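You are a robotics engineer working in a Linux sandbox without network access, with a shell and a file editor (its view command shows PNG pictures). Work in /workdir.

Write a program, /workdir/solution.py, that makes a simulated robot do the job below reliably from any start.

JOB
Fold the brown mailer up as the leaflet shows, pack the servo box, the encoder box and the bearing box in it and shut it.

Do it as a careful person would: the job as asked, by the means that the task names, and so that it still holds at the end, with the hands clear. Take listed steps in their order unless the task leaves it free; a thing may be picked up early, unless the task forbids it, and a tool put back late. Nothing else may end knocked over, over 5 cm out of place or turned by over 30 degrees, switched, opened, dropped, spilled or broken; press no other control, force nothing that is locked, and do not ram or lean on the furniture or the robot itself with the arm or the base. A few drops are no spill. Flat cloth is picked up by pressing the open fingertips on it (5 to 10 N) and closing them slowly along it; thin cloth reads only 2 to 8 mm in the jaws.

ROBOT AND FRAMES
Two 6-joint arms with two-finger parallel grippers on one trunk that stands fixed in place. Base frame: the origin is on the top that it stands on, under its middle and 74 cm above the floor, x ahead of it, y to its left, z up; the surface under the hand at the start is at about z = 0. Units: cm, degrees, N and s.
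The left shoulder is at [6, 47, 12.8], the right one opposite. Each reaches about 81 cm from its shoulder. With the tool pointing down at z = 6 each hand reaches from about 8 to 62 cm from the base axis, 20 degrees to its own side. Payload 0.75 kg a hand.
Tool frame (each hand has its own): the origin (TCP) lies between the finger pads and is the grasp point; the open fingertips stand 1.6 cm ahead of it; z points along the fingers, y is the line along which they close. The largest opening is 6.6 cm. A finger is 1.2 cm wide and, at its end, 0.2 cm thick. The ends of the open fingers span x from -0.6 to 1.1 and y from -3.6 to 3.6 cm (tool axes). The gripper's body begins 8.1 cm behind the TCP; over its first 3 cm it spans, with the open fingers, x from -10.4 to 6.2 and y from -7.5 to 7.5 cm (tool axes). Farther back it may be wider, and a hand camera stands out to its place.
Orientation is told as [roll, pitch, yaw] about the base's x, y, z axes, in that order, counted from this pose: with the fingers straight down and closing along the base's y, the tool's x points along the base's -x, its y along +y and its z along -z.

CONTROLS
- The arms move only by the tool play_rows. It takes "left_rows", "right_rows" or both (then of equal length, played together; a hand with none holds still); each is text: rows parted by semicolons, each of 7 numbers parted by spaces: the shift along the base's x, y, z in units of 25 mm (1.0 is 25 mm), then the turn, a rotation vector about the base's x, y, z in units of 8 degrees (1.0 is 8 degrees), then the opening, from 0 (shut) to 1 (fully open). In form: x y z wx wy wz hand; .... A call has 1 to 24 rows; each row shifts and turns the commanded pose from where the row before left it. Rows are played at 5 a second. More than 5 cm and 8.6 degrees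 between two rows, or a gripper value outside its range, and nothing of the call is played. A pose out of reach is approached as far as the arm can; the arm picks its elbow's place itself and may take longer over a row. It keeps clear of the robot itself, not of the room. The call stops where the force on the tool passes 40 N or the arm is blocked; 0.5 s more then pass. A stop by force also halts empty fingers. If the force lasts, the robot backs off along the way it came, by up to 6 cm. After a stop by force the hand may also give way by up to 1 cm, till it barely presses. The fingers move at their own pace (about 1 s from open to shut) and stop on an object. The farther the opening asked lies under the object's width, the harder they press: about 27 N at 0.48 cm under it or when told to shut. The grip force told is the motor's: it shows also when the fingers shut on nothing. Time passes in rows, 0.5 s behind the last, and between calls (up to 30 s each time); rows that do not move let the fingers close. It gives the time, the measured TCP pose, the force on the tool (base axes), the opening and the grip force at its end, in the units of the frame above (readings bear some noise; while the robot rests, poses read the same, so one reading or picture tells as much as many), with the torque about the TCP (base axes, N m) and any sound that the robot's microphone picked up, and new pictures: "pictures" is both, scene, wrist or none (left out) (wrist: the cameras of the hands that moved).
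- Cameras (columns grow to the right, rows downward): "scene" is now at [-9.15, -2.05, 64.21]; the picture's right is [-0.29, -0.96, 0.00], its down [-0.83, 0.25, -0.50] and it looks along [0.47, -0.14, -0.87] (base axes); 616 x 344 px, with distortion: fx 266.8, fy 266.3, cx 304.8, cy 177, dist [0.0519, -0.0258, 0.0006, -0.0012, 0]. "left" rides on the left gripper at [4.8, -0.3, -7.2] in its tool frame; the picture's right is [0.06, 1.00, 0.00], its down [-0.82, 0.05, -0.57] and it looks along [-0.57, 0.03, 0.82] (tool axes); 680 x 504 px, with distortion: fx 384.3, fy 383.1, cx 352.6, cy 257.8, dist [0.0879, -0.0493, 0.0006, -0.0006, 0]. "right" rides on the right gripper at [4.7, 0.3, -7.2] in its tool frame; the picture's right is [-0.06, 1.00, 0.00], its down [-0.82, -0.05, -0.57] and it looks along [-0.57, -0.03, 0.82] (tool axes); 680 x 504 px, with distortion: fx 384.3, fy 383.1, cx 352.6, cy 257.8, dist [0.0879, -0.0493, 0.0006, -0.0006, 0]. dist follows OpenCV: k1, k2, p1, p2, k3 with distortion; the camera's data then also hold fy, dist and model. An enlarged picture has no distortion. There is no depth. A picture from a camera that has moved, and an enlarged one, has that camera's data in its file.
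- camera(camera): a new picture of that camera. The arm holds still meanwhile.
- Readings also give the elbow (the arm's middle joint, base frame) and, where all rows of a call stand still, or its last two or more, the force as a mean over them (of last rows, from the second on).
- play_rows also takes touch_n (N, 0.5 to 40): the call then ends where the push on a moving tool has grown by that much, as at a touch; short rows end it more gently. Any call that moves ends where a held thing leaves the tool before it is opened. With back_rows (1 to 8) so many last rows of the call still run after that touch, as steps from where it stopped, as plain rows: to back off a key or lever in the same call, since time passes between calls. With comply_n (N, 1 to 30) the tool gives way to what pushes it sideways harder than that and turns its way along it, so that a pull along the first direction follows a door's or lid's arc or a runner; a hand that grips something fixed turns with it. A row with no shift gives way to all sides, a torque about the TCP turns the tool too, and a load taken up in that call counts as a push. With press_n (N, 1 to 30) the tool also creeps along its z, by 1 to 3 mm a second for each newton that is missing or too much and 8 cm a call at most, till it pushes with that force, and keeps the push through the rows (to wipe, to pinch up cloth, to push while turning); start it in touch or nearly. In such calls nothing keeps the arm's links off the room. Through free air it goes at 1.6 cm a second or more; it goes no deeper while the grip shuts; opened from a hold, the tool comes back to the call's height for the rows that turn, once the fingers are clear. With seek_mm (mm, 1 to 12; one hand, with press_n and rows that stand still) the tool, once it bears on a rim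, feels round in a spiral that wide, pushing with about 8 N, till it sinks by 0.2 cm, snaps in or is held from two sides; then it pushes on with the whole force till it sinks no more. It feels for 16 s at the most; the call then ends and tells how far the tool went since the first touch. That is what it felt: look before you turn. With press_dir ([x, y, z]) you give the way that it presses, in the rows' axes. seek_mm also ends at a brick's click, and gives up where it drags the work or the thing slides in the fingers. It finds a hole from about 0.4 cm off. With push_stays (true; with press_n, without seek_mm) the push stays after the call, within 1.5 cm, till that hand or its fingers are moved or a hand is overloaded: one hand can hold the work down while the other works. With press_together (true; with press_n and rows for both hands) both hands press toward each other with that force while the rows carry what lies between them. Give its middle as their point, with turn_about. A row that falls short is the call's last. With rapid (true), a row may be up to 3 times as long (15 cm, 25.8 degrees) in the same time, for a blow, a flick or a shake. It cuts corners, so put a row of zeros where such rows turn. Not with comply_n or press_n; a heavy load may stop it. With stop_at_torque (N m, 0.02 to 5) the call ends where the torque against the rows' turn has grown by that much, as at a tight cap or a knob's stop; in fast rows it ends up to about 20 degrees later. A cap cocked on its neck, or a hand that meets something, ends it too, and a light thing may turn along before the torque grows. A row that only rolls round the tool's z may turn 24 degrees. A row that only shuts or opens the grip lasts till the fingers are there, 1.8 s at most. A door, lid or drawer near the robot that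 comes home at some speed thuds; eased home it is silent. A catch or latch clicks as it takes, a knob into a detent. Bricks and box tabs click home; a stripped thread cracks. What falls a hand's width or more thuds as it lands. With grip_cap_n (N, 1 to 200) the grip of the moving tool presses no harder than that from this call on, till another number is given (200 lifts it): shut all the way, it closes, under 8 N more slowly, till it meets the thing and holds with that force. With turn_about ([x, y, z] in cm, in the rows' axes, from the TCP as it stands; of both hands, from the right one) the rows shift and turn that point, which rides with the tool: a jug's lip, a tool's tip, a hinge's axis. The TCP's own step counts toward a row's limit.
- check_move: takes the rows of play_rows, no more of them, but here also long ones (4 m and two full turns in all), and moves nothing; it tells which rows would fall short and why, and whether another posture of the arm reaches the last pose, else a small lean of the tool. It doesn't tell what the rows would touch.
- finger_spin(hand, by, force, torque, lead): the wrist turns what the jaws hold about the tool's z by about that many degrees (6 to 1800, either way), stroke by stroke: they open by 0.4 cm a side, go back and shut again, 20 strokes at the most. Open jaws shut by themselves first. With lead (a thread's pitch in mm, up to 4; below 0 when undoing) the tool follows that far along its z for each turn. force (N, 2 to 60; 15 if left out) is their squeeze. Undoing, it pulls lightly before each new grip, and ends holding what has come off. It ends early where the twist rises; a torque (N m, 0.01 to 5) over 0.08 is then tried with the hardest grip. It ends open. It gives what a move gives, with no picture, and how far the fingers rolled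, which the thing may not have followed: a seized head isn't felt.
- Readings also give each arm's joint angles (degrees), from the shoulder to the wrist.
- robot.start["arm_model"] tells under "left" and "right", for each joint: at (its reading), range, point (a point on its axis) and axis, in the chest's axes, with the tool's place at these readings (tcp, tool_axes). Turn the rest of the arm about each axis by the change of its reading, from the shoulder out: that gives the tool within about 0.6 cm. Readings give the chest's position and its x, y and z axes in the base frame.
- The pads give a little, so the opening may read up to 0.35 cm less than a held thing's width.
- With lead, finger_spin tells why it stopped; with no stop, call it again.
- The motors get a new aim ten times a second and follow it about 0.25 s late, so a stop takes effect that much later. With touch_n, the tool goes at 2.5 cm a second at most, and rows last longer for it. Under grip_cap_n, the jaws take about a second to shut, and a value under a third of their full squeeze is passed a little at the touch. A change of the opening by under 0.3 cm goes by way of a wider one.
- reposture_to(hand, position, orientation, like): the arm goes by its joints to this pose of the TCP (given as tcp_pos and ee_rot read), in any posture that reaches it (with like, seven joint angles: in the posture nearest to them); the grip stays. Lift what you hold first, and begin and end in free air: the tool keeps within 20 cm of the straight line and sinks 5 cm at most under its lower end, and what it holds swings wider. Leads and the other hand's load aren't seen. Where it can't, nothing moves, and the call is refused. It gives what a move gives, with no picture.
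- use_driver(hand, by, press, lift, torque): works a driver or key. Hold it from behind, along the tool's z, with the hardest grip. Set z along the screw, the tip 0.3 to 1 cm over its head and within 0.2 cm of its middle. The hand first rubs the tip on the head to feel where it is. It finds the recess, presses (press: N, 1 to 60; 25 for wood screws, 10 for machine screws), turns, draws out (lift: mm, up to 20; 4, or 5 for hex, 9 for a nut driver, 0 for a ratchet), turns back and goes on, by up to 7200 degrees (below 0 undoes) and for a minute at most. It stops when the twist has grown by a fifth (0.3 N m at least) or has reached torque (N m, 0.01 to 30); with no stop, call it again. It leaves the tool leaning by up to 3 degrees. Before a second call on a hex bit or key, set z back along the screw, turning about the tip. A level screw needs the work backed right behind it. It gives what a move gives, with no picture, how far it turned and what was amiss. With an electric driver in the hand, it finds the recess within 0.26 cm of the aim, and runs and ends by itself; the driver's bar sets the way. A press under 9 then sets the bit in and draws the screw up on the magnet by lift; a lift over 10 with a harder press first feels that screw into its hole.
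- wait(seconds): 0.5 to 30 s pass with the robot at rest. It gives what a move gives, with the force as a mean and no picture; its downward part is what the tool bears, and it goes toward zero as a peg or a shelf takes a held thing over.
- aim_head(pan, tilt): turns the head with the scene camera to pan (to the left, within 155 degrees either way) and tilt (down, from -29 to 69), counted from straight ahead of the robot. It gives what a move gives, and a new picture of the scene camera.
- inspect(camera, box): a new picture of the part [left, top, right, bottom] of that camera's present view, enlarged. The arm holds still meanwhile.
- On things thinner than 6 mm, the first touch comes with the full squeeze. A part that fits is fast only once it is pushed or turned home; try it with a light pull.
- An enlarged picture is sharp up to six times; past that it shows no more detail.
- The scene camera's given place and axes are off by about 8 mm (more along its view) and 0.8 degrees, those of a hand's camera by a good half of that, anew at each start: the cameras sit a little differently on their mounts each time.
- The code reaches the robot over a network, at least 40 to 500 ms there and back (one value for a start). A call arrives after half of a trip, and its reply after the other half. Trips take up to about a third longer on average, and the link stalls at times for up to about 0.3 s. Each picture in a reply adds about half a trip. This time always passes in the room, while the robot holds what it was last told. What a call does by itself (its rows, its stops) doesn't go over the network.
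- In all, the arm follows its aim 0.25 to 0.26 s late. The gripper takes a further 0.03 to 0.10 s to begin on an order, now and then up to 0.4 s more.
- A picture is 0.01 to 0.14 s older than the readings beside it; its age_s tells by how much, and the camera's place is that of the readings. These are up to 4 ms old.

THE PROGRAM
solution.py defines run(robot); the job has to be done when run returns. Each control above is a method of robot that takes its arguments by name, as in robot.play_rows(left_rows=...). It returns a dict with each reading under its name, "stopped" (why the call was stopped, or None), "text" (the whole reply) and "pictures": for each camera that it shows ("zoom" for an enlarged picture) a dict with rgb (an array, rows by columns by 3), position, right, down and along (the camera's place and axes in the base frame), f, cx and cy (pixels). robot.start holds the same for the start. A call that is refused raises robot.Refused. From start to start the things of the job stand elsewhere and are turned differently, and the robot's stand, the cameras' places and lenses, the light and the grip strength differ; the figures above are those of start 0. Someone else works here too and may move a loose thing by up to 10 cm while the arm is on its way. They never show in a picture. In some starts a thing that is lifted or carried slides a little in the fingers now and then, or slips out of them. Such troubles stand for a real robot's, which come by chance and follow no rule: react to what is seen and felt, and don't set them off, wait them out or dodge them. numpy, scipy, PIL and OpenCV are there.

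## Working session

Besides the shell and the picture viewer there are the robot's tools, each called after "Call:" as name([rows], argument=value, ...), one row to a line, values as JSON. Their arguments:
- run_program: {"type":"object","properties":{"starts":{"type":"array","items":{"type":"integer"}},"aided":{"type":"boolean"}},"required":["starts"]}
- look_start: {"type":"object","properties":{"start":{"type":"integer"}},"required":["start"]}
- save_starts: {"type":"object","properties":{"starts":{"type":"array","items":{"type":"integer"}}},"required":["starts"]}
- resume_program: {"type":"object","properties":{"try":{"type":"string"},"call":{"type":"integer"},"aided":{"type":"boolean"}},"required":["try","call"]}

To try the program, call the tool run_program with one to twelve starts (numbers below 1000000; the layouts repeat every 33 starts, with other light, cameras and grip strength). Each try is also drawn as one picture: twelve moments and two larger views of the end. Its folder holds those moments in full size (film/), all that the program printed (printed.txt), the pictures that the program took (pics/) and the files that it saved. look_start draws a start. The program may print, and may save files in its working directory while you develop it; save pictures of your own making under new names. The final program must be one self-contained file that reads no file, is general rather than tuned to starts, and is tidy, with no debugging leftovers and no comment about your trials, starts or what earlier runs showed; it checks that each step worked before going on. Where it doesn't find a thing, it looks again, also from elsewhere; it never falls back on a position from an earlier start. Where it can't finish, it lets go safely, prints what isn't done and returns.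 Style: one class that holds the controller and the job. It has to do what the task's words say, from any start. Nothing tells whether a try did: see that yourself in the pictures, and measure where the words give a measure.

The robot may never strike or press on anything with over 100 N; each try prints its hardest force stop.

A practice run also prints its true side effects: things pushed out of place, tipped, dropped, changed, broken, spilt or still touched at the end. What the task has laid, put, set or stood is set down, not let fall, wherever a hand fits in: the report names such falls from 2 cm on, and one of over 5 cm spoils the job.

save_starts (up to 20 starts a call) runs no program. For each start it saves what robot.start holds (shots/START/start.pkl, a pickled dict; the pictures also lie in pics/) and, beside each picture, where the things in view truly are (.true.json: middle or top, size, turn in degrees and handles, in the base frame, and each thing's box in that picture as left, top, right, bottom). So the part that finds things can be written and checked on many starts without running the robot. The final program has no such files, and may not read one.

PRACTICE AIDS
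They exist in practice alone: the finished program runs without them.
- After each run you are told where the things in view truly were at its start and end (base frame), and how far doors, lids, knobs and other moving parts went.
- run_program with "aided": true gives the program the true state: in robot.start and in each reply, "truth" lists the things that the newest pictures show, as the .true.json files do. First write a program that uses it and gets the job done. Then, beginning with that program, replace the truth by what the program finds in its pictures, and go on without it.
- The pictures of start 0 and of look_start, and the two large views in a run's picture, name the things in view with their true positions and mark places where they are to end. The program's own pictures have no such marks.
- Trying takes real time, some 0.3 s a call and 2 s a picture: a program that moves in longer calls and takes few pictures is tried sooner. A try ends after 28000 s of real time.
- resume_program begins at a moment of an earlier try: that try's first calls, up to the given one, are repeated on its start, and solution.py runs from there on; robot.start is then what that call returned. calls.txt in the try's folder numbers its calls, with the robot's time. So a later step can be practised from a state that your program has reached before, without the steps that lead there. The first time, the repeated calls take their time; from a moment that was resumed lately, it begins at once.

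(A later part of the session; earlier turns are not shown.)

```bash
cd /workdir && ls && wc -l src/*.py && cat src/40_skills.py
```

```text
dev
old
pics
runs
shots
solution.py
src
start0
tools
view
  132 src/00_head.py
  100 src/10_model.py
   92 src/15_vision.py
  284 src/20_motion.py
  341 src/30_sight.py
  589 src/40_skills.py
  203 src/50_boxes.py
    5 src/90_run.py
 1746 total

    # ---------------------------------------------------------------- handling the mailer

    def way(self, *direction):
        """A direction of the mailer's frame in the base frame."""
        return turn(Z, self.state["yaw"]) @ vec(*direction)

    def at(self, *place):
        """A place of the mailer's frame in the base frame."""
        return vec(self.state["x"], self.state["y"], 0) + self.way(*place)

    def slant(self, hand, bearing, elevation, roll):
        """Tool axes with the wrist at a bearing (from the mailer's front toward the hand's side) and an elevation."""
        flat = self.way(cos(bearing), SIDES[hand] * sin(bearing), 0)
        shaft, up = cos(elevation) * flat + sin(elevation) * Z, cos(elevation) * Z - sin(elevation) * flat
        return leaning(shaft, turn(shaft, SIDES[hand] * roll) @ up)

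    def upright(self, hand, tip):
        """Tool axes that point down at a place, leaning toward the shoulder as far as the reach asks."""
        toward = (self.arms[hand].points[1] - tip) * vec(1, 1, 0)
        lean = np.interp(np.linalg.norm(toward), (20, 60), (-10, 35))
        return leaning(cos(lean) * Z + sin(lean) * unit(toward), X)

    def attempt(self, what, step):
        """Takes a step and tells whether it went well. After a mishap the hands draw back."""
        try:
            step()
        except RuntimeError as trouble:
            print(f"Trying to {what}: {trouble}.")
            self.let_go()
            return False
        return True

    def ensure(self, what, done, act, measure, tries=3):
        """Acts and measures till something is done."""
        for _ in range(tries):
            if done():
                return
            self.attempt(what, act)
            if not self.attempt(what, measure):
                measure()
        if not done():
            raise RuntimeError(f"could not {what}")

    def let_go(self):
        """Sets down what the hands carry, frees the card and draws both hands clear."""
        for hand, arm in sorted(self.arms.items(), key=lambda item: item[1].pressing):
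            for _ in range(2):
                try:
                    if arm.loaded:
                        self.set_down_anywhere(hand)
                    if arm.asked < 0.1 < arm.opening - 0.1 and not arm.pressing:
                        self.move(hand, (None, None, 3))
                    if self.room(hand, arm.opening)(arm.q) < 2:
                        self.back_out(hand)
                    break
                except RuntimeError as trouble:
                    print(f"Drawing the {hand} hand back: {trouble}.")
        self.clear_hands()

    def clear_hands(self):
        """Takes both hands to their own sides. One that is hemmed in tries again when the other has gone."""
        for hand in 2 * HANDS:
            try:
                self.stand_by(hand)
            except RuntimeError as trouble:
                print(f"Taking the {hand} hand aside: {trouble}.")

    def press(self, poses, force, height, give=1.2):
        """Sets shut fingertips down on places, from a height, and presses.

        A soft arm creeps outward as it presses, so the hand is drawn in by some way as the force grows.
        """
        for hand, (place, tool) in poses.items():
            place = place + (0.6 * abs(tool[2, 0]) + 0.2 * abs(tool[2, 1])) * Z
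            self.go(hand, place + height * Z, tool, 0)
            self.move(hand, place + 1.5 * Z, free=True)
            self.move(hand, place + 0.6 * Z, step=0.5, free=True)
        tips, reached = {hand: self.goal(hand)[0] for hand in poses}, 0
        for push, count in ((6, 4), (3 + force / 2, 3), (force, 4)) if force > 6 else ((force, 12),):
            paths = {}
            for hand, tip in tips.items():
                inward = give / force * unit((self.arms[hand].points[1] - tip) * vec(1, 1, 0))
                paths[hand] = self.line(hand, [tip + inward * n for n in np.linspace(reached, push, count + 1)[1:]])
                self.arms[hand].pressing = True
            self.play(paths, press_n=push, press_dir=DOWN, push_stays=push == force)
            reached = push

    def pin(self, hand, spot, tool, height):
        """Holds the mailer down at a spot. A tightly folded arm is nearer its force limit, so it presses less."""
        arm = self.arms[hand]
        if arm.pin == spot:
            return
        for name in HANDS:
            if self.arms[name].pressing:
                self.stand_by(name)
        place = self.at(*spot, CARD)
        self.press({hand: (place, tool)}, np.interp(self.posture(hand, place, tool)[2], (135, 152), (20, 16)), height)
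        arm.pin = spot
        if self.has_moved(1.5):
            raise RuntimeError("the mailer is no longer where it was")

    def drag(self, x, y, yaw):
        """Slides the blank to a place under the pressing fingertips of both hands."""
        spots = {"left": (-1.5, 12.5), "right": (-1.5, -8.5)}

        def act():
            places = {hand: self.at(*spot, CARD) for hand, spot in spots.items()}
            self.press({hand: (place, self.upright(hand, place)) for hand, place in places.items()}, 5, 5, give=0.3)
            if self.has_moved(2):
                raise RuntimeError("the blank is no longer where it was")
            for _ in range(3):
                paths, start = {}, dict(self.state)
                count = 6 + 2.5 * max(abs(x - start["x"]), abs(y - start["y"]), abs(yaw - start["yaw"]) / 4)
                for hand, spot in spots.items():
                    lag, tips = self.goal(hand)[0] - self.at(*spot, 0), []
                    for share in eased(count):
                        middle = (1 - share) * self.at(0, 0, 0) + share * vec(x, y, 0)
                        tips.append(middle + turn(Z, (1 - share) * start["yaw"] + share * yaw) @ vec(*spot, 0) + lag)
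                    paths[hand] = self.line(hand, [(tip, self.upright(hand, tip)) for tip in tips], step=9)
                self.play(paths, sliding=True, press_n=5, press_dir=DOWN)
                self.state.update(x=x, y=y, yaw=yaw)
                self.locate(others=[start])
                if self.stands_at(x, y, yaw, 0.5):
                    break
            for hand in spots:
                self.back_out(hand, 4)

        self.ensure("slide the blank", lambda: self.stands_at(x, y, yaw, 1), act, self.locate, tries=4)

    def shift(self, x, y, yaw):
        """Slides the mailer to a place by its front wall. The pinch also sets that wall exactly upright."""
        hand = "left" if self.state["y"] > 7 else "right"
        side = SIDES[hand]
        self.stand_by(OTHER[hand])
        if self.arms[hand].pressing:
            self.back_out(hand)
        tool = leaning(self.way(0, side * sin(22), cos(22)), self.way(0, -side, 0))
        grip = self.at(WALL_X, side * (1 if self.state[f"{hand} wing"] > 30 else 4), 3.8)
        above = grip + self.way(7 * cos(self.state["front"]), 0, 4.5)
        self.go(hand, above + 3.5 * Z, tool, 4.5)
        self.move(hand, above, free=True)
        self.move(hand, grip, step=1)
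        self.move(hand, (grip, tool, 0))
        if not 0.05 < self.arms[hand].opening < 0.8:
            raise RuntimeError("the front wall is not between the fingers")
        self.state["front"] = 89.5
        self.locate()
        rot = turn(Z, yaw - self.state["yaw"])
        grip = vec(x, y, 0.1) + rot @ (grip - self.at(0, 0, 0))
        self.move(hand, (grip, rot @ tool), step=1)
        self.state.update(x=x, y=y, yaw=yaw)
        self.move(hand, (None, None, 4))
        self.move(hand, grip + 6 * Z, grip + self.way(2, 0, 8), step=1.5)
        self.stand_by(hand)

    def carry(self, x, y, yaw, within):
        """Brings the mailer, once its walls are up, to a place."""
        self.ensure("move the mailer", lambda: self.stands_at(x, y, yaw, within), lambda: self.shift(x, y, yaw),
                    self.locate)

    def overfold(self, hand, pose_at, start, angle, seconds, wall=None):
        """Pushes a panel round to an angle and holds it there, adding gently what the soft arm falls short by."""
        def short():
            tip = self.pose(hand)[0]
            return angle - min(np.arange(angle - 40, angle + 20), key=lambda a: np.linalg.norm(pose_at(a)[0] - tip))

        asked = angle - 4
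        self.move(hand, *map(pose_at, steps(start, asked, 7)), step=1)
        if wall and self.has_moved(2.5, {wall: (angle - 12, 10 if wall == "back" else 1)}):
            self.move(hand, *map(pose_at, steps(asked, 72, 8)), step=1.5)
            raise RuntimeError("the mailer slides from under the holding hand")
        for _ in range(seconds // 5):
            while short() > 1 and asked < angle + 17 and np.linalg.norm(self.reply[hand + "_force"]) < 30:
                asked += 3
                self.move(hand, pose_at(asked))
            if short() < -3:
                asked -= 4
                self.move(hand, pose_at(asked))
            self.call("wait", seconds=5)
        self.move(hand, *map(pose_at, [*steps(asked, 112, 8), *steps(112, 72, 3)]), step=1.5)

    def round_crease(self, wall, radius, angle, y):
        """The place just outside the front or back wall when it stands at an angle."""
        outward = WALL_X + radius * cos(angle) + 0.55 * sin(angle)
        return self.at(outward if wall == "front" else -outward, y, CARD / 2 + radius * sin(angle) - 0.55 * cos(angle))

    # ---------------------------------------------------------------- front and back wall

    def scoop_pose(self, y, z):
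        """The open left hand with its lower fingertip at a place beside the back wall's ear."""
        tool = leaning(self.way(0, cos(31), sin(31)), self.way(-1, 0, 0))
        return self.at(-11.6, y, z) + FULL_OPENING / 2 * tool[:, 1] * np.sign(tool[2, 1]), tool, FULL_OPENING

    def fork_pose(self, angle):
        """The open left hand round the back wall's end, with its lower finger behind the wall."""
        inward, upward = between(angle, (14, 31, 0), (30, 23, 0), (45, 13, 4), (60, 2, 8), (75, -3, 12), (90, -5, 14),
                                 (110, -15, 16), (125, -24, 14))
        up, inside = self.way(-cos(angle), 0, sin(angle)), self.way(sin(angle), 0, cos(angle))
        tool = leaning(cos(upward) * (self.way(0, cos(inward), 0) + sin(inward) * inside) + sin(upward) * up, up)
        gap = 0.15 + max(0, 2 * np.tan(np.radians(inward - 5)))
        lower = self.at(-WALL_X, 8.5, CARD / 2) + 5.9 * up - gap * inside
        return lower + FULL_OPENING / 2 * tool[:, 1] * np.sign(tool[:, 1] @ inside), tool, FULL_OPENING

    def lift_back_wall(self):
        """Tips the blank over the table's edge, gets a finger under its rear and swings the back wall up."""
        self.drag(self.edge - 4.5, np.interp(self.edge, (34, 39), (-19.5, -17)), 0)
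        self.go("left", *self.scoop_pose(21, 12), bend=-1)
        self.move("left", self.scoop_pose(19.5, 3), free=True)
        self.move("left", self.scoop_pose(18, 0.7), step=1, free=True)
        place = self.at(9, 2, 0.45)
        self.go("right", place + 8 * Z, leaning(self.way(0.3, -0.45, 0.83), self.way(1, 0.2, 0)), 0)
        self.move("right", place + Z, free=True)
        wanted = place[2] - (place[0] - self.edge) * np.tan(np.radians(11))
        depth = wanted - 0.2
        for _ in range(4):
            self.move("right", vec(*place[:2], depth), step=0.3)
            miss = self.pose("right")[0][2] - wanted
            if miss < 0.1:
                break
            depth -= min(0.6, 1.5 * miss)
        self.move("left", self.scoop_pose(12.5, 0.7), step=0.7)
        self.move("right", place + Z, step=0.4)
        self.move("right", place + 4 * Z, free=True)
        self.state["left back ear"] = 20
        self.pin("right", (0, 4), leaning(self.way(0.55, -0.45, 0.7), self.way(1, 0.5, 0)), 3)
        self.move("left", self.fork_pose(14), step=0.7)
        self.move("left", *map(self.fork_pose, steps(14, 120, 5)), step=1)
        self.call("wait", seconds=20)
        self.move("left", *map(self.fork_pose, steps(120, 52, 10)), step=1.5)
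        tip = self.goal("left")[0]
        self.move("left", tip + self.way(0, 12, 1.5), tip + self.way(-6, 16, 8), free=True)
        self.back_out("right", 3)

    def back_wall_pose(self, angle):
        """The shut left hand behind the back wall."""
        *shaft, housing, y = between(angle, (52, -0.25, 0.95, 0.2, -0.2, 9.3), (65, -0.3, 0.94, 0.15, -0.3, 9.3),
                                     (78, -0.4, 0.9, 0.15, -0.5, 9.3), (90, -0.55, 0.8, 0.2, -0.5, 9),
                                     (100, -0.65, 0.7, 0.3, -0.3, 6), (112, -0.65, 0.65, 0.4, 0, 2),
                                     (140, -0.55, 0.62, 0.55, 0, 2))
        return self.round_crease("back", 6.5, angle, y), leaning(self.way(*shaft), self.way(housing, 0, 1)), 0

    def fold_back_wall(self, angle):
        """Folds the raised back wall far over, from behind."""
        if self.state["x"] > self.edge - 7.5:
            self.drag(*between(self.edge, (33, 24.3, -11, -12), (41, 31.3, -17, -2)))
        self.pin("right", (2.5, -16), self.slant("right", 80, 48, 30), 4)
        start = min(self.state["back"] - 10, 58)
        tip, tool, _ = self.back_wall_pose(start)
        self.go("left", tip + self.way(-3, 13, 2), tool, 0, bend=-1)
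        self.move("left", tip + self.way(-3, 10, 0.5), free=True)
        self.move("left", tip + self.way(-2, 5, 0.5), tip, step=1.5)
        self.overfold("left", self.back_wall_pose, start, angle, 30, "back")
        tip = self.goal("left")[0]
        self.move("left", tip + self.way(-2.5, 3, 0), tip + self.way(-4, 10, 0), tip + self.way(-3, 16, 3), free=True)

    def front_wall_pose(self, angle):
        """The shut right hand before the front wall."""
        shaft = between(angle, (80, 0.5, -0.7, 0.52), (100, 0.45, -0.6, 0.66))
        return self.round_crease("front", 5.6, angle, 8.5), leaning(self.way(*shaft), self.way(0, 1, 1)), 0

    def fold_front_wall(self, angle):
        """Hooks the front wall from below where it overhangs the table, and folds it far over."""
        self.pin("left", (-1.5, 16.3), self.slant("left", 85, 58, 90), 5)
        start = max(self.state["front"] - 25, 0)
        tip, tool, _ = self.front_wall_pose(start)
        if start < 15:
            self.go("right", self.at(15.8, 8.5, 8), tool, 0)
            self.move("right", self.at(15.8, 8.5, 0), self.at(15.3, 8.5, -2.8), free=True)
            self.move("right", self.at(12.6, 8.5, -2.5), self.at(12.3, 8.5, 0), step=0.5)
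        else:
            self.go("right", tip + self.way(4, -2, 3), tool, 0)
        self.overfold("right", self.front_wall_pose, start, angle, 30, "front")
        self.back_out("right", 8)

    def raise_walls(self):
< truncated lines 298-347 >
...d the lid's wing above them."""
        ears, wing = [f"{hand} {wall} ear" for wall in WALLS], f"{hand} wing"
        angles = {name: (self.state[name], 20 if name in ears else 10) for name in (*WALLS, *ears, wing)}
        guesses = [{ear: angle} for ear in ears for angle in (-75, -40, -10, 30, 60, 90)]
        guesses += [{wing: 0}, {wing: 60, "back": 72}, {wing: 60, "back": 88}]
        self.locate(angles, guesses, hand, self.at(0, 10 * SIDES[hand], 3))

    def fold_ears(self):
        """Step 3 of the leaflet: the four ears turn in."""
        def left_out(hand):
            return [wall for wall in WALLS if self.state[f"{hand} {wall} ear"] < 65]

        def fold(hand):
            self.carry(*self.end_place(hand, min(self.edge - 4.2, 31)), within=2)
            self.pin_floor(OTHER[hand])
            self.measure_end(hand)
            for wall in left_out(hand):
                self.fold_ear(hand, wall)

        for hand in HANDS:
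            self.ensure(f"fold the {hand} ears in", lambda: not left_out(hand), lambda: fold(hand),
                        lambda: self.measure_end(hand))

    def square_walls(self):
        """Sets the front and back wall upright again, after their ears have pulled them outward."""
        if self.state["back"] < 88:
            self.pin_floor("left")
            self.go("right", self.at(-10.5, -19, 7), self.slant("right", 98, 22, 60), 0)
            self.move("right", self.at(-10.5, -14, 5), self.at(-10.5, -9.3, 5), free=True)
            self.move("right", self.at(-6.9, -9.3, 5), step=0.5)
            self.call("wait", seconds=10)
            self.move("right", self.at(-10, -9.3, 5), step=0.3)
            self.move("right", self.at(-10, -14, 5), self.at(-10, -19, 7), free=True)
            self.state["back"] = 91
        self.shift(*self.end_place("right", self.edge - 4.2))

    def side_pose(self, hand, angle):
        """The shut hand outside a side wall that is still straight."""
        radius, x, bearing, elevation = between(angle, (0, 13.4, 5.2, 50, 25), (25, 13.2, 4.5, 55, 22),
                                                (50, 12.3, 2.5, 80, 15), (70, 11, 1, 90, 15), (90, 9.6, 1, 90, 15))
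        y, z = SIDE_Y + radius * cos(angle) + 0.4 * sin(angle), CARD / 2 + radius * sin(angle) - 0.4 * cos(angle)
        return self.at(x, SIDES[hand] * y, z), self.slant(hand, bearing, elevation, 90), 0

    def roll_pose(self, hand, angle):
        """One finger turns the inner wall over by an angle. The other gets below the top and backs the outer wall."""
        top = vec(SIDE_Y - 0.66 * sin(angle / 2), 7.48 + 0.66 * cos(angle / 2))
        inner = top + 4.5 * vec(-sin(angle), cos(angle)) + 0.2 * vec(cos(angle), sin(angle))
        elevation, outer = between(angle, (0, 14, 12), (30, 26, 12), (45, 32, 11), (90, 62, 11), (120, 84, 11),
                                   (135, 90, 11))
        opening = np.clip((outer - inner[0]) / sin(elevation), 0, 6.5)
        y, z = inner + opening / 2 * vec(sin(elevation), -cos(elevation))
        return self.at(1, SIDES[hand] * y, z), self.slant(hand, 90, elevation, 90), opening

    def hook_side(self, hand):
        """Hooks a side panel from below where it overhangs the table, and raises it."""
        side, start = SIDES[hand], self.state[f"{hand} outer"] - 15
        if start < 15:
            start = 0
            self.go(hand, self.at(9, 27 * side, 8), self.side_pose(hand, 0)[1], 0)
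            self.move(hand, self.at(9, 27 * side, 0), self.at(8.3, 26.5 * side, -2.6), free=True)
            self.move(hand, self.at(5.3, 24.3 * side, -2.6), self.at(5.2, 24.2 * side, 0), step=0.6)
        else:
            self.go(hand, *self.side_pose(hand, start))
        self.move(hand, *(self.side_pose(hand, angle) for angle in steps(start, 80, 5)), step=1.2)
        tip, tool, opening = self.roll_pose(hand, 0)
        self.move(hand, (tip + self.way(0, 1.5 * side, 0), tool, opening), STAY, STAY, step=1)

    def prop_side(self, hand):
        """Pushes a side wall that has sprung back half rolled upright again, by its outer wall."""
        side = SIDES[hand]
        self.go(hand, self.at(1, 21.5 * side, 8), self.slant(hand, 90, 14, 90), FULL_OPENING)
        self.move(hand, self.at(1, 18 * side, 7.2), self.at(1, 10.6 * side, 7.2), step=0.7)

    def roll_side(self, hand):
        """Raises a side wall, rolls its inner half over the ears and presses its tabs into the floor."""
        side, other, self.clicks = SIDES[hand], OTHER[hand], 0
        self.carry(*self.end_place(hand, self.edge - 4.2), within=0.8)
        self.pin(other, (1, -4.2 * side), self.slant(other, 60, 80, 150), 12)
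        bent = self.state[f"{hand} top"] + self.state[f"{hand} inner"] > 25
        if bent:
            self.prop_side(hand)
        else:
            self.hook_side(hand)
        self.move(hand, *(self.roll_pose(hand, angle) for angle in range(30 if bent else 0, 146, 5)), step=1)
        tool = self.slant(hand, 90, 90, 90)
        self.move(hand, (self.at(1, 9.3 * side, 1.5), tool, 3.9), step=0.5)
        self.move(hand, *((self.at(1, y * side, z), tool, opening) for y, z, opening in
                          ((9.7, 1.6, 3), (10.1, 1.7, 2), (10.4, 1.9, 1), (10.5, 2, 0), (10.5, 2, 0))), step=0.3)
        self.rub_down(hand)
        self.move(hand, self.at(1.5, 10.5 * side, 7), self.at(2.5, 10.5 * side, 10), free=True)
        self.state.update({f"{hand} outer": 90, f"{hand} top": 80, f"{hand} inner": 98})
        self.stand_by(other)

    def rub_down(self, hand):
        """Strokes down a pinched side wall with a light grip, which draws the tabs into their slots, and lets go."""
        side = SIDES[hand]
        for _ in range(3):
            self.move(hand, self.at(1, 10.5 * side, 2.4), STAY, STAY, step=0.5, grip_cap_n=2)
            self.move(hand, STAY, STAY, self.at(1, 10.5 * side, 0.1), STAY, step=0.2, grip_cap_n=4)
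            if self.clicks >= 2:
                break
        self.move(hand, (self.at(1, 10.5 * side, 0.8), None, 1.3), grip_cap_n=200)
        self.move(hand, (None, None, 4))

    def lock_side(self, hand, x, force):
        """Presses on a rolled side wall's top, which clicks its tabs home."""
        self.press({hand: (self.at(x, 10.4 * SIDES[hand], 7.75), self.slant(hand, 60, 82, 150))}, force, 2.5, give=0.6)
        self.back_out(hand, 3)

    def measure_side(self, hand):
        """Measures a side wall. Unless its tabs hold, the outer wall springs well back."""
        names = [f"{hand} {part}" for part in ("outer", "top", "inner")]
        guesses = [dict(zip(names, angles)) for angles in ((0, 0, 0), (40, 0, 0), (45, 25, 25), (52, 42, 67))]
        self.locate(dict(zip(names, ((90, 15), (81, 8), (99, 10)))), guesses, hand, self.at(0, 11 * SIDES[hand], 4))
        if self.state[names[0]] > 80:
            self.state.update(zip(names[1:], (81, 99)))

    def raise_side(self, hand):
        """Rolls a side wall, and presses on it at one place after another till both tabs have clicked."""
        def stands():
            return self.state[f"{hand} outer"] > 80

        def act():
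            if stands():
                self.lock_side(hand, *presses.pop(0))
            else:
                self.roll_side(hand)

        presses = [(2, 10), (3.5, 14), (-2, 14)]
        self.ensure(f"lock the {hand} side wall", lambda: stands() and (self.clicks >= 2 or not presses), act,
                    lambda: self.measure_side(hand), tries=7)

    def raise_sides(self):
        """Steps 4 and 5 of the leaflet: the side walls stand up, and roll over the ears till their tabs lock."""
        self.ensure("set the walls upright", lambda: all(self.state[wall] > 86 for wall in WALLS), self.square_walls,
                    lambda: self.measure_end("right"))
        self.raise_side("right")
        self.raise_side("left")
        self.state.update({name: 90 for name in PANELS if name.endswith("ear")}, front=90, back=91)

    # ---------------------------------------------------------------- the lid

    def wing_pose(self, hand, angle):
        """The open hand beside the lid, with its front fingertip outside a wing that stands at an angle."""
        x, y, opening = between(angle, (-25, -2.5, 5, 6.6), (0, 2.6, 5, 6.6), (30, 4.8, 4.2, 6.6), (60, 5.6, 2.2, 6.6),
                                (90, 5, -0.4, 6.4), (120, 4.3, -2.6, 5), (150, 2.6, -4, 3.1), (180, 0.4, -4.7, 1))
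        tool = self.slant(hand, np.interp(angle, (0, 90), (100, 90)), 20, 180)
        forward_way = tool[:, 1] * np.sign(tool[:, 1] @ self.way(1, 0, 0))
        return self.at(x - WALL_X, SIDES[hand] * (WING_Y + y), 13) - opening / 2 * forward_way, tool, opening

    def fold_wing(self, hand, angle):
        """Folds one of the lid's wings in to an angle and holds it there."""
        outward = self.way(0, SIDES[hand], 0)
        tip, tool, _ = self.wing_pose(hand, -25)
        self.go(hand, tip + 6 * outward + 2 * Z, tool, FULL_OPENING)
        self.move(hand, tip + 3 * outward, free=True)
        self.move(hand, tip, *(self.wing_pose(hand, a) for a in steps(-25, angle, 10)), step=1)
        self.call("wait", seconds=20)
        self.move(hand, *(self.wing_pose(hand, a) for a in steps(angle, 70, 10)), step=1)
        tip = self.goal(hand)[0]
        self.move(hand, tip + 4 * outward, tip + 8 * outward + 3 * Z, free=True)

    def tuck_pose(self, angle, opening=0, distance=0):
        """The right hand on the tuck flap, or a distance back from it, when the flap stands at an angle."""
        state = {**self.state, "tuck": angle}
        rot = panel_pose(state, "tuck")[0]
        shaft = rot @ unit([-1, -1, 0])
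        return on_panel(state, "tuck", TUCK_X - 1.3, -5) + distance * shaft, leaning(shaft, -rot[:, 0]), opening

    def fold_tuck(self):
        """Pinches the tuck flap and bends it past square, which leaves it springy enough to hold the lid."""
        start = self.state["tuck"]
        self.go("right", *self.tuck_pose(start, 4, 12))
        self.move("right", self.tuck_pose(start, 4, 8), free=True)
        self.move("right", self.tuck_pose(start, 4), step=1.2)
        self.move("right", (None, None, 0))
        self.move("right", *map(self.tuck_pose, steps(start, 112, 5)), step=1)
        self.call("wait", seconds=10)
        self.move("right", *map(self.tuck_pose, steps(112, 62, 5)), step=1)
        self.move("right", (None, None, 3))
        self.move("right", self.tuck_pose(62, 3, 11), step=1.5)

    def fold_lid_flaps(self):
        """Step 6 of the leaflet: the lid's two wings and its tuck flap turn in."""
        def steady(hand):
            if hand == "left":
                self.carry(27, -4, -20, within=2)
                self.pin("right", (2, -1), self.slant("right", 60, 80, 150), 12)
            else:
                self.carry(26, 2, 20, within=2)
                self.pin("left", (2, 4.5), self.slant("left", 30, 76, 150), 10)

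        def measure_wing(hand):
            name = f"{hand} wing"
            guesses = [{name: angle} for angle in (0, 40, 70, 85, 105)]
            self.locate({name: (93, 15), "lid": (0, 3)}, guesses, hand, self.at(-2, 9 * SIDES[hand], 14))

        def measure_tuck():
            self.locate({"tuck": (60, 20), "lid": (0, 3)}, [dict(tuck=angle) for angle in (0, 30, 80)])

        def turn_wing_in(hand):
            angles = iter((155, 163, 170))
            self.ensure(f"fold the {hand} wing in", lambda: self.state[f"{hand} wing"] > 81,
                        lambda: (steady(hand), self.fold_wing(hand, next(angles))), lambda: measure_wing(hand))

        turn_wing_in("left")
        self.ensure("fold the tuck flap", lambda: self.state["tuck"] > 45,
                    lambda: (steady("right"), self.fold_tuck()), measure_tuck)
        turn_wing_in("right")

    def corner_pose(self, lid, tuck, slope=None):
        """The right hand astride the tuck's crease, one fingertip on the tuck and one on or over the lid.

        With a slope for the line between the fingertips, the hand is wide open and only the one on the lid touches.
        """
        state = {**self.state, "back": 90, "lid": lid, "tuck": tuck}
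        rear, front = on_panel(state, "lid", TUCK_X + 4.3, 0, -0.25), on_panel(state, "tuck", TUCK_X - 4.3, 0, -0.25)
        span = front - rear
        if slope is not None or span[2] > 0:
            span = FULL_OPENING * self.way(cos(slope or 0), 0, sin(slope or 0))
        opening, right = min(np.linalg.norm(span), FULL_OPENING), self.way(0, -1, 0)
        tool = leaning(cos(14) * np.cross(right, unit(span)) + sin(14) * right, -right)
        return (front - opening / 2 * unit(span) if slope is None else rear + span / 2), tool, opening

    def lower_lid(self):
        """While the left hand backs the mailer, the right one leads the tuck inside and presses the lid home."""
        if self.state["lid"] < 20:
            self.carry(*PACKING_PLACE, within=1.5)
        stop = self.at(-7.1, 0, 4.5)
        self.go("left", stop + self.way(-3.5, 12, 3), self.slant("left", 122, 26, 95), 0)
        self.move("left", stop + self.way(-2, 3, 0), stop + self.way(-1.2, 0, 0), free=True)
        self.move("left", stop, step=0.4)
        self.locate()
        lid, tuck = self.state["lid"], self.state["tuck"]
        legs = [[(lid, tuck), (4, 70), (8, 78), (14, 85), (20, 90)], [(27, 93), (35, 95), (42, 97)],
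                [(45, 102), (48, 110), (50, 116)], [(54, 117), (57, 117)], [(61, 117), (66, 114)],
                [(68, 110, -24), (71, 105, -12), (76, 100, -2)], [(85, 95, 6), (95, 90, 10)]]
        if lid > 65 and tuck > 80:
            legs = [[(lid, tuck, -2)], legs[-1]]
        legs = [[(max(angle, lid), *rest) for angle, *rest in leg] for leg in legs]
        tip, tool, opening = self.corner_pose(*legs[0][0])
        self.go("right", tip + 4.5 * Z, tool, opening)
        self.move("right", tip + 2 * Z, free=True)
        lag = np.zeros(3)
        for leg in legs:
            poses = [self.corner_pose(*angles) for angles in leg]
            self.move("right", *((tip + lag, tool, opening) for tip, tool, opening in poses), step=0.6)
            lag += 0.6 * (poses[-1][0] - self.pose("right")[0])
        self.call("wait", seconds=20)
        self.move("right", self.goal("right")[0] + 3 * Z, step=0.3)
        self.state.update(lid=91, tuck=89)
        self.back_out("right", 6)
        self.move("left", stop + self.way(-2, 3, 0), stop + self.way(-3.5, 12, 3), free=True)

    def shut(self):
        """Step 7 of the leaflet: the lid shuts with its wings and its tuck inside."""
        def measure():
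            self.stand_by("left")
            ajar = ((0, 62), (20, 65), (38, 68), (56, 55), (70, 102), (80, 97))
            guesses = [dict(lid=lid, tuck=tuck) for lid, tuck in ajar]
            self.locate({"lid": (91, 15), "tuck": (89, 15)}, guesses, "right", self.at(3, -3, 7))

        self.ensure("shut the lid", lambda: self.state["lid"] > 85.5 and self.state["tuck"] > 80, self.lower_lid,
                    measure)
```

```bash
cd /workdir && cat src/30_sight.py && cat tools/sub.py
```

```text
    # ---------------------------------------------------------------- seeing

    def look(self, camera, box=None):
        """Takes a picture, of a part of the camera's view if a box is given."""
        if box is None:
            return self.view(camera, self.call("camera", camera=camera)["pictures"][camera])
        return self.view(camera, self.call("inspect", camera=camera, box=box)["pictures"]["zoom"])

    def view(self, camera, picture):
        """A picture made ready for measuring, with the camera's place on its mount and the arms that it shows."""
        rgb, focal = picture["rgb"], picture["f"]
        lens = np.array([[focal, 0, picture["cx"]], [0, picture.get("fy", focal), picture["cy"]], [0, 0, 1]])
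        if picture.get("dist") is not None:
            rgb = cv2.undistort(rgb, lens, vec(*picture["dist"]))
        eye, axes = vec(*picture["position"]), np.column_stack([picture[key] for key in ("right", "down", "along")])
        joints = {hand: (arm.q, arm.opening) for hand, arm in self.arms.items()}
        view = SimpleNamespace(camera=camera, lens=lens, size=vec(*rgb.shape[1::-1]), rgb=rgb, maps=card_maps(rgb),
                               eye=eye, axes=axes, joints=joints)
        if camera in HANDS:
            tcp, tool = forward(self.arms[camera], self.arms[camera].q)[:2]
            view.eye, view.axes = (eye - tcp) @ tool, tool.T @ axes
        return view

    def camera_pose(self, view):
        """Where the camera truly was, and its axes."""
        mount = self.mounts[view.camera]
        eye, axes = view.eye + view.axes @ mount[:3], view.axes @ from_rotvec(mount[3:])
        if view.camera not in HANDS:
            return eye, axes
        arm = self.arms[view.camera]
        tcp, tool = forward(arm, view.joints[view.camera][0] + arm.offsets)[:2]
        return tcp + tool @ eye, tool @ axes

    def project(self, view, points):
        """The pixels at which points show in a view."""
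        eye, axes = self.camera_pose(view)
        seen = (points - eye) @ axes @ view.lens.T
        return seen[..., :2] / np.maximum(seen[..., 2:], 1e-3)

    def in_sight(self, view, points):
        """Which points lie in a picture and not behind the robot."""
        eye, pixels = self.camera_pose(view)[0], self.project(view, points)
        seen = np.all((pixels > 8) & (pixels < view.size - 8), axis=1)
        for hand, (q, opening) in view.joints.items():
            centres, radii = arm_spheres(self.arms[hand], q, opening)
            seen &= ~behind(eye, points, centres, radii + (0.3 if hand == view.camera else 0.7))
        return seen & ~behind(eye, points, np.linspace(vec(0, 0, 0), vec(-9, 0, 30), 12), np.linspace(5, 3, 12))

    def match(self, view, state, reach):
        """Finds the visible rims of the mailer in a picture, up to so many pixels from where a state puts them."""
        rots, shifts = stacked_poses(state)
        eye = self.camera_pose(view)[0]
        normals, outs = rots[RIM_PANEL, :, 2], turned(rots[RIM_PANEL], RIM_OUT)
        places = turned(rots[RIM_PANEL], RIM_PLACE) + shifts[RIM_PANEL]
        aside = np.cross(np.cross(normals, outs), places - eye)
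        aside *= (np.sign(dot(aside, outs)) / (np.linalg.norm(aside, axis=1) + 1e-9))[:, None]
        depth = np.linalg.norm(places - eye, axis=1)
        share, beyond = first_hit(eye, places + 0.55 * aside, rots, shifts)
        outline = np.isinf(share)
        seen = (first_hit(eye, places + 0.1 * aside, rots, shifts)[0] > 1 - 0.5 / depth) & self.in_sight(view, places)
        seen &= outline | (np.abs(dot(normals, rots[beyond, :, 2])) < 0.9)
        if seen.sum() < 10:
            return None
        face = (outline * np.sign(dot(normals, aside)) * CARD / 2)[seen, None]
        panels, local, outline = RIM_PANEL[seen], RIM_PLACE[seen] + face * Z, outline[seen]
        places = places[seen] + face * normals[seen]
        pixels = self.project(view, places)
        across = (self.project(view, places + 0.05 * np.cross(normals, outs)[seen]) - pixels) @ [[0, 1], [-1, 0]]
        across *= (np.sign(dot(across, self.project(view, places + 0.05 * aside[seen]) - pixels))
                   / (np.linalg.norm(across, axis=1) + 1e-9))[:, None]
        offsets = np.arange(-reach - 2, reach + 2.1, 0.5)
        lines = pixels[:, None] + offsets[:, None] * across[:, None]
        brown, light = (sample(view.maps[name], lines) for name in ("brown", "light"))
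        jumps = np.where(outline[:, None], (brown[:, :-8] - brown[:, 8:]) / 0.2,
                         np.abs(light[:, :-8] - light[:, 8:]) / 0.15 * (np.minimum(brown[:, :-8], brown[:, 8:]) > 0.3))
        best = (jumps * (1 - 0.3 * np.abs(offsets[4:-4]) / reach)).argmax(1)
        miss, found = offsets[best + 4], jumps[np.arange(len(best)), best] > 1
        lines = pixels[:, None] + (miss[:, None] + np.arange(-3.5, 3.6, 0.5))[..., None] * across[:, None]
        fall = np.maximum(-np.diff(sample(view.maps["warmth"], lines)), 0.01) ** 2
        miss = miss + outline * (fall @ np.arange(-3.25, 3.3, 0.5)) / fall.sum(1)
        close = found & (np.abs(miss) < 1.5 + 0.12 * view.lens[0, 0] / depth[seen])
        spacing = 0.45 * view.lens[0, 0] / depth[seen]
        share = 1 / np.maximum(1.5 - cdist(pixels, pixels) / spacing[:, None], 0).sum(1) * 2.5
        return SimpleNamespace(view=view, panels=panels[found], local=local[found], across=across[found],
                               pixels=(pixels + miss[:, None] * across)[found],
                               weight=(share * np.where(outline, 1, 0.4))[found],
                               score=share @ np.where(outline, 2.0 * close - 1, 0.7 * close - 0.25),
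                               support=share @ (close & outline) / max(share @ outline, 1))

    def fit(self, views, state, unknowns, reaches=(28, 20, 12, 6, 4)):
        """Adjusts unknowns, each (holder, key, expected value, spread), till the mailer's rims match the views."""
        def misses():
            rots, shifts = stacked_poses(state)
            return np.concatenate([dot(self.project(m.view, turned(rots[m.panels], m.local) + shifts[m.panels])
                                       - m.pixels, m.across) for m in matches])

        for reach in reaches:
            matches = [m for m in (self.match(view, state, reach) for view in views) if m]
            if not matches:
                return -np.inf, 0.0
            miss, weight, slopes = misses(), np.concatenate([m.weight for m in matches]) / 9, []
            for holder, key, _, spread in unknowns:
                holder[key] += 0.01 * spread
                slopes.append((misses() - miss) / 0.01)
                holder[key] -= 0.01 * spread
            slopes, step = np.array(slopes), np.zeros(len(unknowns))
            strain = vec(*((holder[key] - expected) / spread for holder, key, expected, spread in unknowns))
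            for scale in reach * vec(0.6, 0.4, 0.3, 0.25, 0.25):
                weighted = slopes * weight / (1 + ((miss + step @ slopes) / scale) ** 2)
                step = np.linalg.solve(weighted @ slopes.T + np.eye(len(step)), -weighted @ miss - strain)
            for (holder, key, _, spread), change in zip(unknowns, step):
                holder[key] += change * spread
        return sum(m.score for m in matches), np.mean([m.support for m in matches])

    def misfit(self, view, state):
        """How many points of a grid over a picture are brown where a state has no card, or the other way round."""
        eye, axes = self.camera_pose(view)
        pixels = np.stack(np.meshgrid(*(np.arange(10, size - 10, 11) for size in view.size)), axis=-1)
        rays = np.c_[pixels.reshape(-1, 2), np.ones(pixels.size // 2)] @ np.linalg.inv(view.lens).T @ axes.T
        points = eye + rays * (eye[2] / np.maximum(-rays[:, 2:], 0.1))
        card = np.isfinite(first_hit(eye, points, *stacked_poses(state))[0])
        return np.sum((card != (sample(view.maps["brown"], pixels).ravel() > 0.27)) & self.in_sight(view, points))

    def best_state(self, views, guesses, spreads):
        """Of several guesses at the mailer's state, each fitted to the views, the best, and how well it fits."""
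        fits = []
        for guess in guesses:
            state = {**self.state, **guess}
            unknowns = [(state, key, state[key], spread) for key, spread in spreads.items()]
            score, support = self.fit(views, state, unknowns)
            fits.append((score - sum(self.misfit(view, state) for view in views), support, state))
        _, support, state = max(fits, key=lambda fit: fit[0])
        return state, support

    def plan_view(self, view, name, middle, yaw, height, half, cell):
        """A colour map as it would look from straight above: rows along a frame's y, columns along its x."""
        y, x = np.meshgrid(*(np.arange(-round(size / cell), round(size / cell) + 1) * cell for size in half[::-1]),
                           indexing="ij")
        points = np.stack([x, y, 0 * x], axis=-1) @ turn(Z, yaw).T + vec(*middle[:2], height)
        pixels = self.project(view, points)
        return sample(view.maps[name], pixels), points, np.all((pixels > 0) & (pixels < view.size), axis=2)

    def spot_blank(self, view):
        """Finds the flat blank in a view of the table."""
        brown, points, seen = self.plan_view(view, "brown", (15, 0), 0, CARD, (32, 60), 0.5)
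        card = cv2.morphologyEx(((brown > 0.3) & seen).astype(np.uint8), cv2.MORPH_OPEN, np.ones((7, 7)))
        count, labels, stats, _ = cv2.connectedComponentsWithStats(card)
        if count < 2:
            return self.state, 0.0
        x, y, _ = points[labels == 1 + stats[1:, cv2.CC_STAT_AREA].argmax()].mean(0)
        guesses = [dict(x=x + 4 * cos(yaw), y=y + 4 * sin(yaw), yaw=yaw) for yaw in range(-180, 180, 15)]
        return self.best_state([view], guesses, dict(x=10, y=10, yaw=30))

    def spot_edge(self, view):
        """How far ahead the table's front edge lies, or None if a view does not show it."""
        light, points, seen = self.plan_view(view, "light", (40, 0), 0, 0, (16, 52), 0.1)
        brown = self.plan_view(view, "brown", (40, 0), 0, 0, (16, 52), 0.1)[0]
        values = np.exp(light)
        rise = (values[:, 8:] - values[:, :-8]) * (seen & (brown < 0.2))[:, :-8]
        rise *= (light[:, 8:] - light[:, :-8] > 0.25) & (brown[:, 8:] < 0.2)
        best = rise.argmax(1)
        marks = points[np.arange(len(best)), best + 4][rise.max(1) > 0]
        if len(marks) < 150:
            return None
        ahead = marks[(cdist(marks[:, :1], marks[:, :1]) < 0.4).sum(1).argmax(), 0]
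        near = np.abs(marks[:, 0] - ahead) < 0.6
        return np.median(marks[near, 0]) if near.sum() > 150 else None

    def match_top(self, view, box, near):
        """The place and turn near a point at which a view looks most like a small box's top."""
        templates = label_template(box.length, box.width, 0.12)

        def placed(yaw):
            light, points, _ = self.plan_view(view, "light", near, yaw, near[2], (7.5, 5.5), 0.12)
            tint = np.clip(self.plan_view(view, box.colour, near, yaw, near[2], (7.5, 5.5), 0.12)[0], 0, 0.4)
            likeness = sum(cv2.matchTemplate(image, template, cv2.TM_CCOEFF_NORMED) / 2
                           for image, template in zip((light, tint), templates))
            cell = np.add(np.unravel_index(likeness.argmax(), likeness.shape), np.array(templates[0].shape) // 2)
            return SimpleNamespace(place=points[tuple(cell)] * vec(1, 1, 0), yaw=yaw, likeness=likeness.max())

        rough = max(map(placed, range(0, 360, 10)), key=lambda match: match.likeness)
        return max(map(placed, rough.yaw + np.arange(-7, 8)), key=lambda match: match.likeness)

    def spot_box(self, view, name, middle, half, floor=0.0, least=0.55):
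        """The place and turn of a small box that lies within a half length and width of a point, or None."""
        box, matches = BOXES[name], []
        view.maps[box.colour] = colour_map(view.rgb, box.colour)
        tint, points, seen = self.plan_view(view, box.colour, middle, 0, floor + box.height, half, 0.25)
        tint = cv2.blur(np.clip(tint, 0, 0.5) * seen, (9, 9))
        while tint.max() > 0.09 and len(matches) < 3:
            peak = points[np.unravel_index(tint.argmax(), tint.shape)]
            matches.append(self.match_top(view, box, peak))
            tint[np.linalg.norm(points - peak, axis=2) < 5] = 0
        return max((match for match in matches if match.likeness > least), key=lambda m: m.likeness, default=None)

    def camera_unknowns(self, camera):
        """What is not known of a camera's place: the errors of its mount and of the joints that carry it."""
        if camera == "scene":
            return [(self.mounts[camera], i, 0.0, spread) for i, spread in enumerate((0.8, 0.8, 1.2, 0.8, 0.8, 0.8))]
        return ([(self.mounts[camera], i, 0.0, spread) for i, spread in enumerate((0.3, 0.3, 0.4, 0.5, 0.5, 0.5))]
                + [(self.arms[camera].offsets, i, 0.0, spread) for i, spread in enumerate((1, 1, 1, 2.5, 2.5, 2.5))])

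    def fit_hand(self, views):
        """Fits a hand's errors to its pictures of the flat blank, from several guesses at its newest picture's aim."""
        hand = views[-1].camera
        mount, offsets = self.mounts[hand], self.arms[hand].offsets
        before, fits = (mount.copy(), offsets.copy()), []
        for tilt, pan in [(0, 0)] if len(views) > 2 else [(a, b) for a in (0, -6, 6) for b in (0, -6, 6)]:
            mount[:], offsets[:] = before[0] + vec(0, 0, 0, tilt, pan, 0), before[1]
            fits.append((*self.fit(views, self.state, self.camera_unknowns(hand), (40, 30, 20, 12, 8)),
                         mount.copy(), offsets.copy()))
        _, _, mount[:], offsets[:] = max(fits, key=lambda fit: fit[0])

    def look_at(self, points):
        """Takes a picture of the part of the scene camera's view that holds given points."""
        pixels = self.project(self.overview, points)
        middle = (pixels.min(0) + pixels.max(0)) / 2
        half = np.minimum(np.maximum(np.ptp(pixels, axis=0) / 2 + 22, (130, 73)), self.overview.size / 2)
        middle = np.clip(middle, half, self.overview.size - half)
        return self.look("scene", [int(value) for value in (*(middle - half), *(middle + half))])

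    def rim(self):
        """Points along the rims of the mailer as it stands now."""
        rots, shifts = stacked_poses(self.state)
        return turned(rots[RIM_PANEL], RIM_PLACE) + shifts[RIM_PANEL]

    def viewpoint(self, hand, target, direction, distance, roll):
        """The pose that puts a hand's camera at a distance from a target, which then shows above the fingertips."""
        tool = leaning(direction, turn(direction, roll) @ -Z) @ turn(Y, 20)
        return target + distance * direction + tool @ (TIP * Z - self.cameras[hand].eye), tool

    def peer(self, hand, target, directions, distance):
        """Takes a picture of a target with a hand's camera, from the easiest of several directions."""
        poses = [self.viewpoint(hand, target, unit(direction), distance, roll)
                 for direction in directions for roll in range(-150, 181, 30)]
        here = self.goal(hand)[1]
        self.go(hand, *max(poses, key=lambda pose: min(self.ease(hand, *pose, FULL_OPENING), 4)
                           - np.linalg.norm(to_rotvec(pose[1] @ here.T)) / 200), FULL_OPENING)
        return self.look(hand)

    def locate(self, angles=None, others=(), hand=None, target=None):
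        """Measures where the mailer stands, and the angles named, each given with its expected value and spread.

        Other guesses may be given beside the expected one. With a hand, that one's camera looks at a target too.
        """
        angles = angles or {}
        self.state.update({name: expected for name, (expected, _) in angles.items()})
        sagging = "lid" if self.state["left inner"] > 60 else "back"
        spreads = {"x": 4, "y": 4, "yaw": 12, sagging: 3, **{name: spread for name, (_, spread) in angles.items()}}
        views = []
        if hand:
            ways = [self.way(x, SIDES[hand] * y, z) for x, y, z in ((0.5, 0.6, 0.8), (0.3, 0.7, 0.8), (0.6, 0.45, 0.7))]
            views.append(self.peer(hand, target, ways, 26))
        views.append(self.look_at(self.rim()))
        state, support = self.best_state(views, [{}, *others], spreads)
        if support < 0.8:
            state, support = self.search(views + [self.look("scene")], [{}, *others], spreads)
        if support < 0.5:
            raise RuntimeError("the mailer is not seen as it should be")
        self.state = state

    def has_moved(self, within, angles=None):
        """Looks whether the mailer has left the place where it was last seen."""
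        place = [self.state[key] for key in ("x", "y", "yaw")]
        self.locate(angles)
        return not self.stands_at(*place, within)

    def stands_at(self, x, y, yaw, within):
        """Whether the mailer is near a place. Its distance from the table's edge counts most."""
        miss = vec(self.state["x"] - x, (self.state["y"] - y) / 2, (self.state["yaw"] - yaw) / 4)
        return np.abs(miss).max() < within

    def search(self, views, guesses, spreads):
        """Looks for the mailer all round the place where it was."""
        moves = [dict(x=self.state["x"] + x, y=self.state["y"] + y, yaw=self.state["yaw"] + yaw)
                 for x in (0, -6, 6) for y in (0, -6, 6) for yaw in (0, -20, 20)]
        state, _ = self.best_state(views[-1:], [{**guess, **move} for guess in guesses for move in moves], spreads)
        place = {key: state[key] for key in ("x", "y", "yaw")}
        return self.best_state(views, [state] + [{**guess, **place} for guess in guesses], spreads)

    def find_blank(self):
        """Turns the head to the table and finds the flat blank on it."""
        for errors in (*self.mounts.values(), *(arm.offsets for arm in self.arms.values())):
            errors[:] = 0
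        self.overview = self.view("scene", self.call("aim_head", pan=0, tilt=69)["pictures"]["scene"])
        for _ in range(3):
            self.state, _ = self.spot_blank(self.overview)
            place = [(self.state, key, self.state[key], 5) for key in ("x", "y", "yaw")]
            support = self.fit([self.overview], self.state, place + self.camera_unknowns("scene"), (8, 4, 4))[1]
            for hand in HANDS:
                self.stand_by(hand)
            if support > 0.6:
                return
            self.overview = self.look("scene")
        raise RuntimeError("the flat mailer is not found")

    def calibration_poses(self, hand, count):
        """Easy poses with the wrist at very different angles, from which a hand's camera sees much of the blank."""
        random, rim, poses, joints = np.random.default_rng(1), self.rim(), [], []
        for _ in range(2000):
            target = self.at(random.uniform(-8, 10), SIDES[hand] * random.uniform(-6, 16), 0)
            bearing, tilt = random.uniform(0, 360), random.uniform(5, 50)
            direction = vec(sin(tilt) * cos(bearing), sin(tilt) * sin(bearing), cos(tilt))
            tip, tool = self.viewpoint(hand, target, direction, random.uniform(22, 30), random.uniform(0, 360))
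            if tip[2] > 10 and self.ease(hand, tip, tool, FULL_OPENING) > 1.5:
                q = self.posture(hand, tip, tool)
                view = SimpleNamespace(**{**vars(self.cameras[hand]), "joints": {hand: (q, FULL_OPENING)}})
                if self.room(hand, FULL_OPENING)(q) > 5 and self.in_sight(view, rim).sum() > 330:
                    poses.append((tip, tool))
                    joints.append(q * vec(2, 2, 1.5, 1, 1.5, 0.6))
            if len(poses) == 6 * count:
                break
        if len(poses) < count:
            raise RuntimeError(f"the {hand} hand gets no good view of the blank")
        chosen = [int(np.argmax([tip[2] for tip, _ in poses]))]
        while len(chosen) < count:
            chosen.append(cdist(joints, np.array(joints)[chosen]).min(1).argmax())
        return [poses[i] for i in chosen[:1] + sorted(chosen[1:], key=lambda i: joints[i][3])]

    def calibrate(self):
        """Finds the errors of both arms' joints and of all cameras' mounts from pictures of the flat blank."""
        views = [self.look_at(self.rim())]
        for hand in HANDS:
            own = []
            for pose in self.calibration_poses(hand, 9):
                self.go(hand, *pose, FULL_OPENING)
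                own.append(self.look(hand))
                self.fit_hand(own)
            self.stand_by(hand)
            views += own
        views.append(self.look_at(self.rim()))
        unknowns = [(self.state, key, self.state[key], 5) for key in ("x", "y", "yaw")]
        unknowns += [unknown for camera in self.mounts for unknown in self.camera_unknowns(camera)]
        self.fit(views, self.state, unknowns, (12, 8, 5, 4, 4))
        supports = [getattr(self.match(view, self.state, 4), "support", 0) for view in views]
        self.edge = self.spot_edge(views[-1]) or self.spot_edge(self.look("scene")) or self.edge
        if np.percentile(supports, 15) < 0.7:
            raise RuntimeError("the cameras do not agree on where the blank lies")
        if self.edge == FAR_EDGE:
            raise RuntimeError("the table's edge is not seen")
def sub(f,a,b):
    f='/workdir/src/'+next(x for x in __import__('os').listdir('/workdir/src') if x.startswith(f)) if '/' not in f else f
    s=open(f).read(); assert s.count(a)==1,(f,s.count(a),a); open(f,'w').write(s.replace(a,b))
def cut(f,a,b,new):
    f='/workdir/src/'+next(x for x in __import__('os').listdir('/workdir/src') if x.startswith(f)) if '/' not in f else f
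    s=open(f).read(); assert s.count(a)==1,(f,s.count(a),a); i=s.index(a); j=s.index(b,i+1) if b else len(s); open(f,'w').write(s[:i]+new+s[j:])
```

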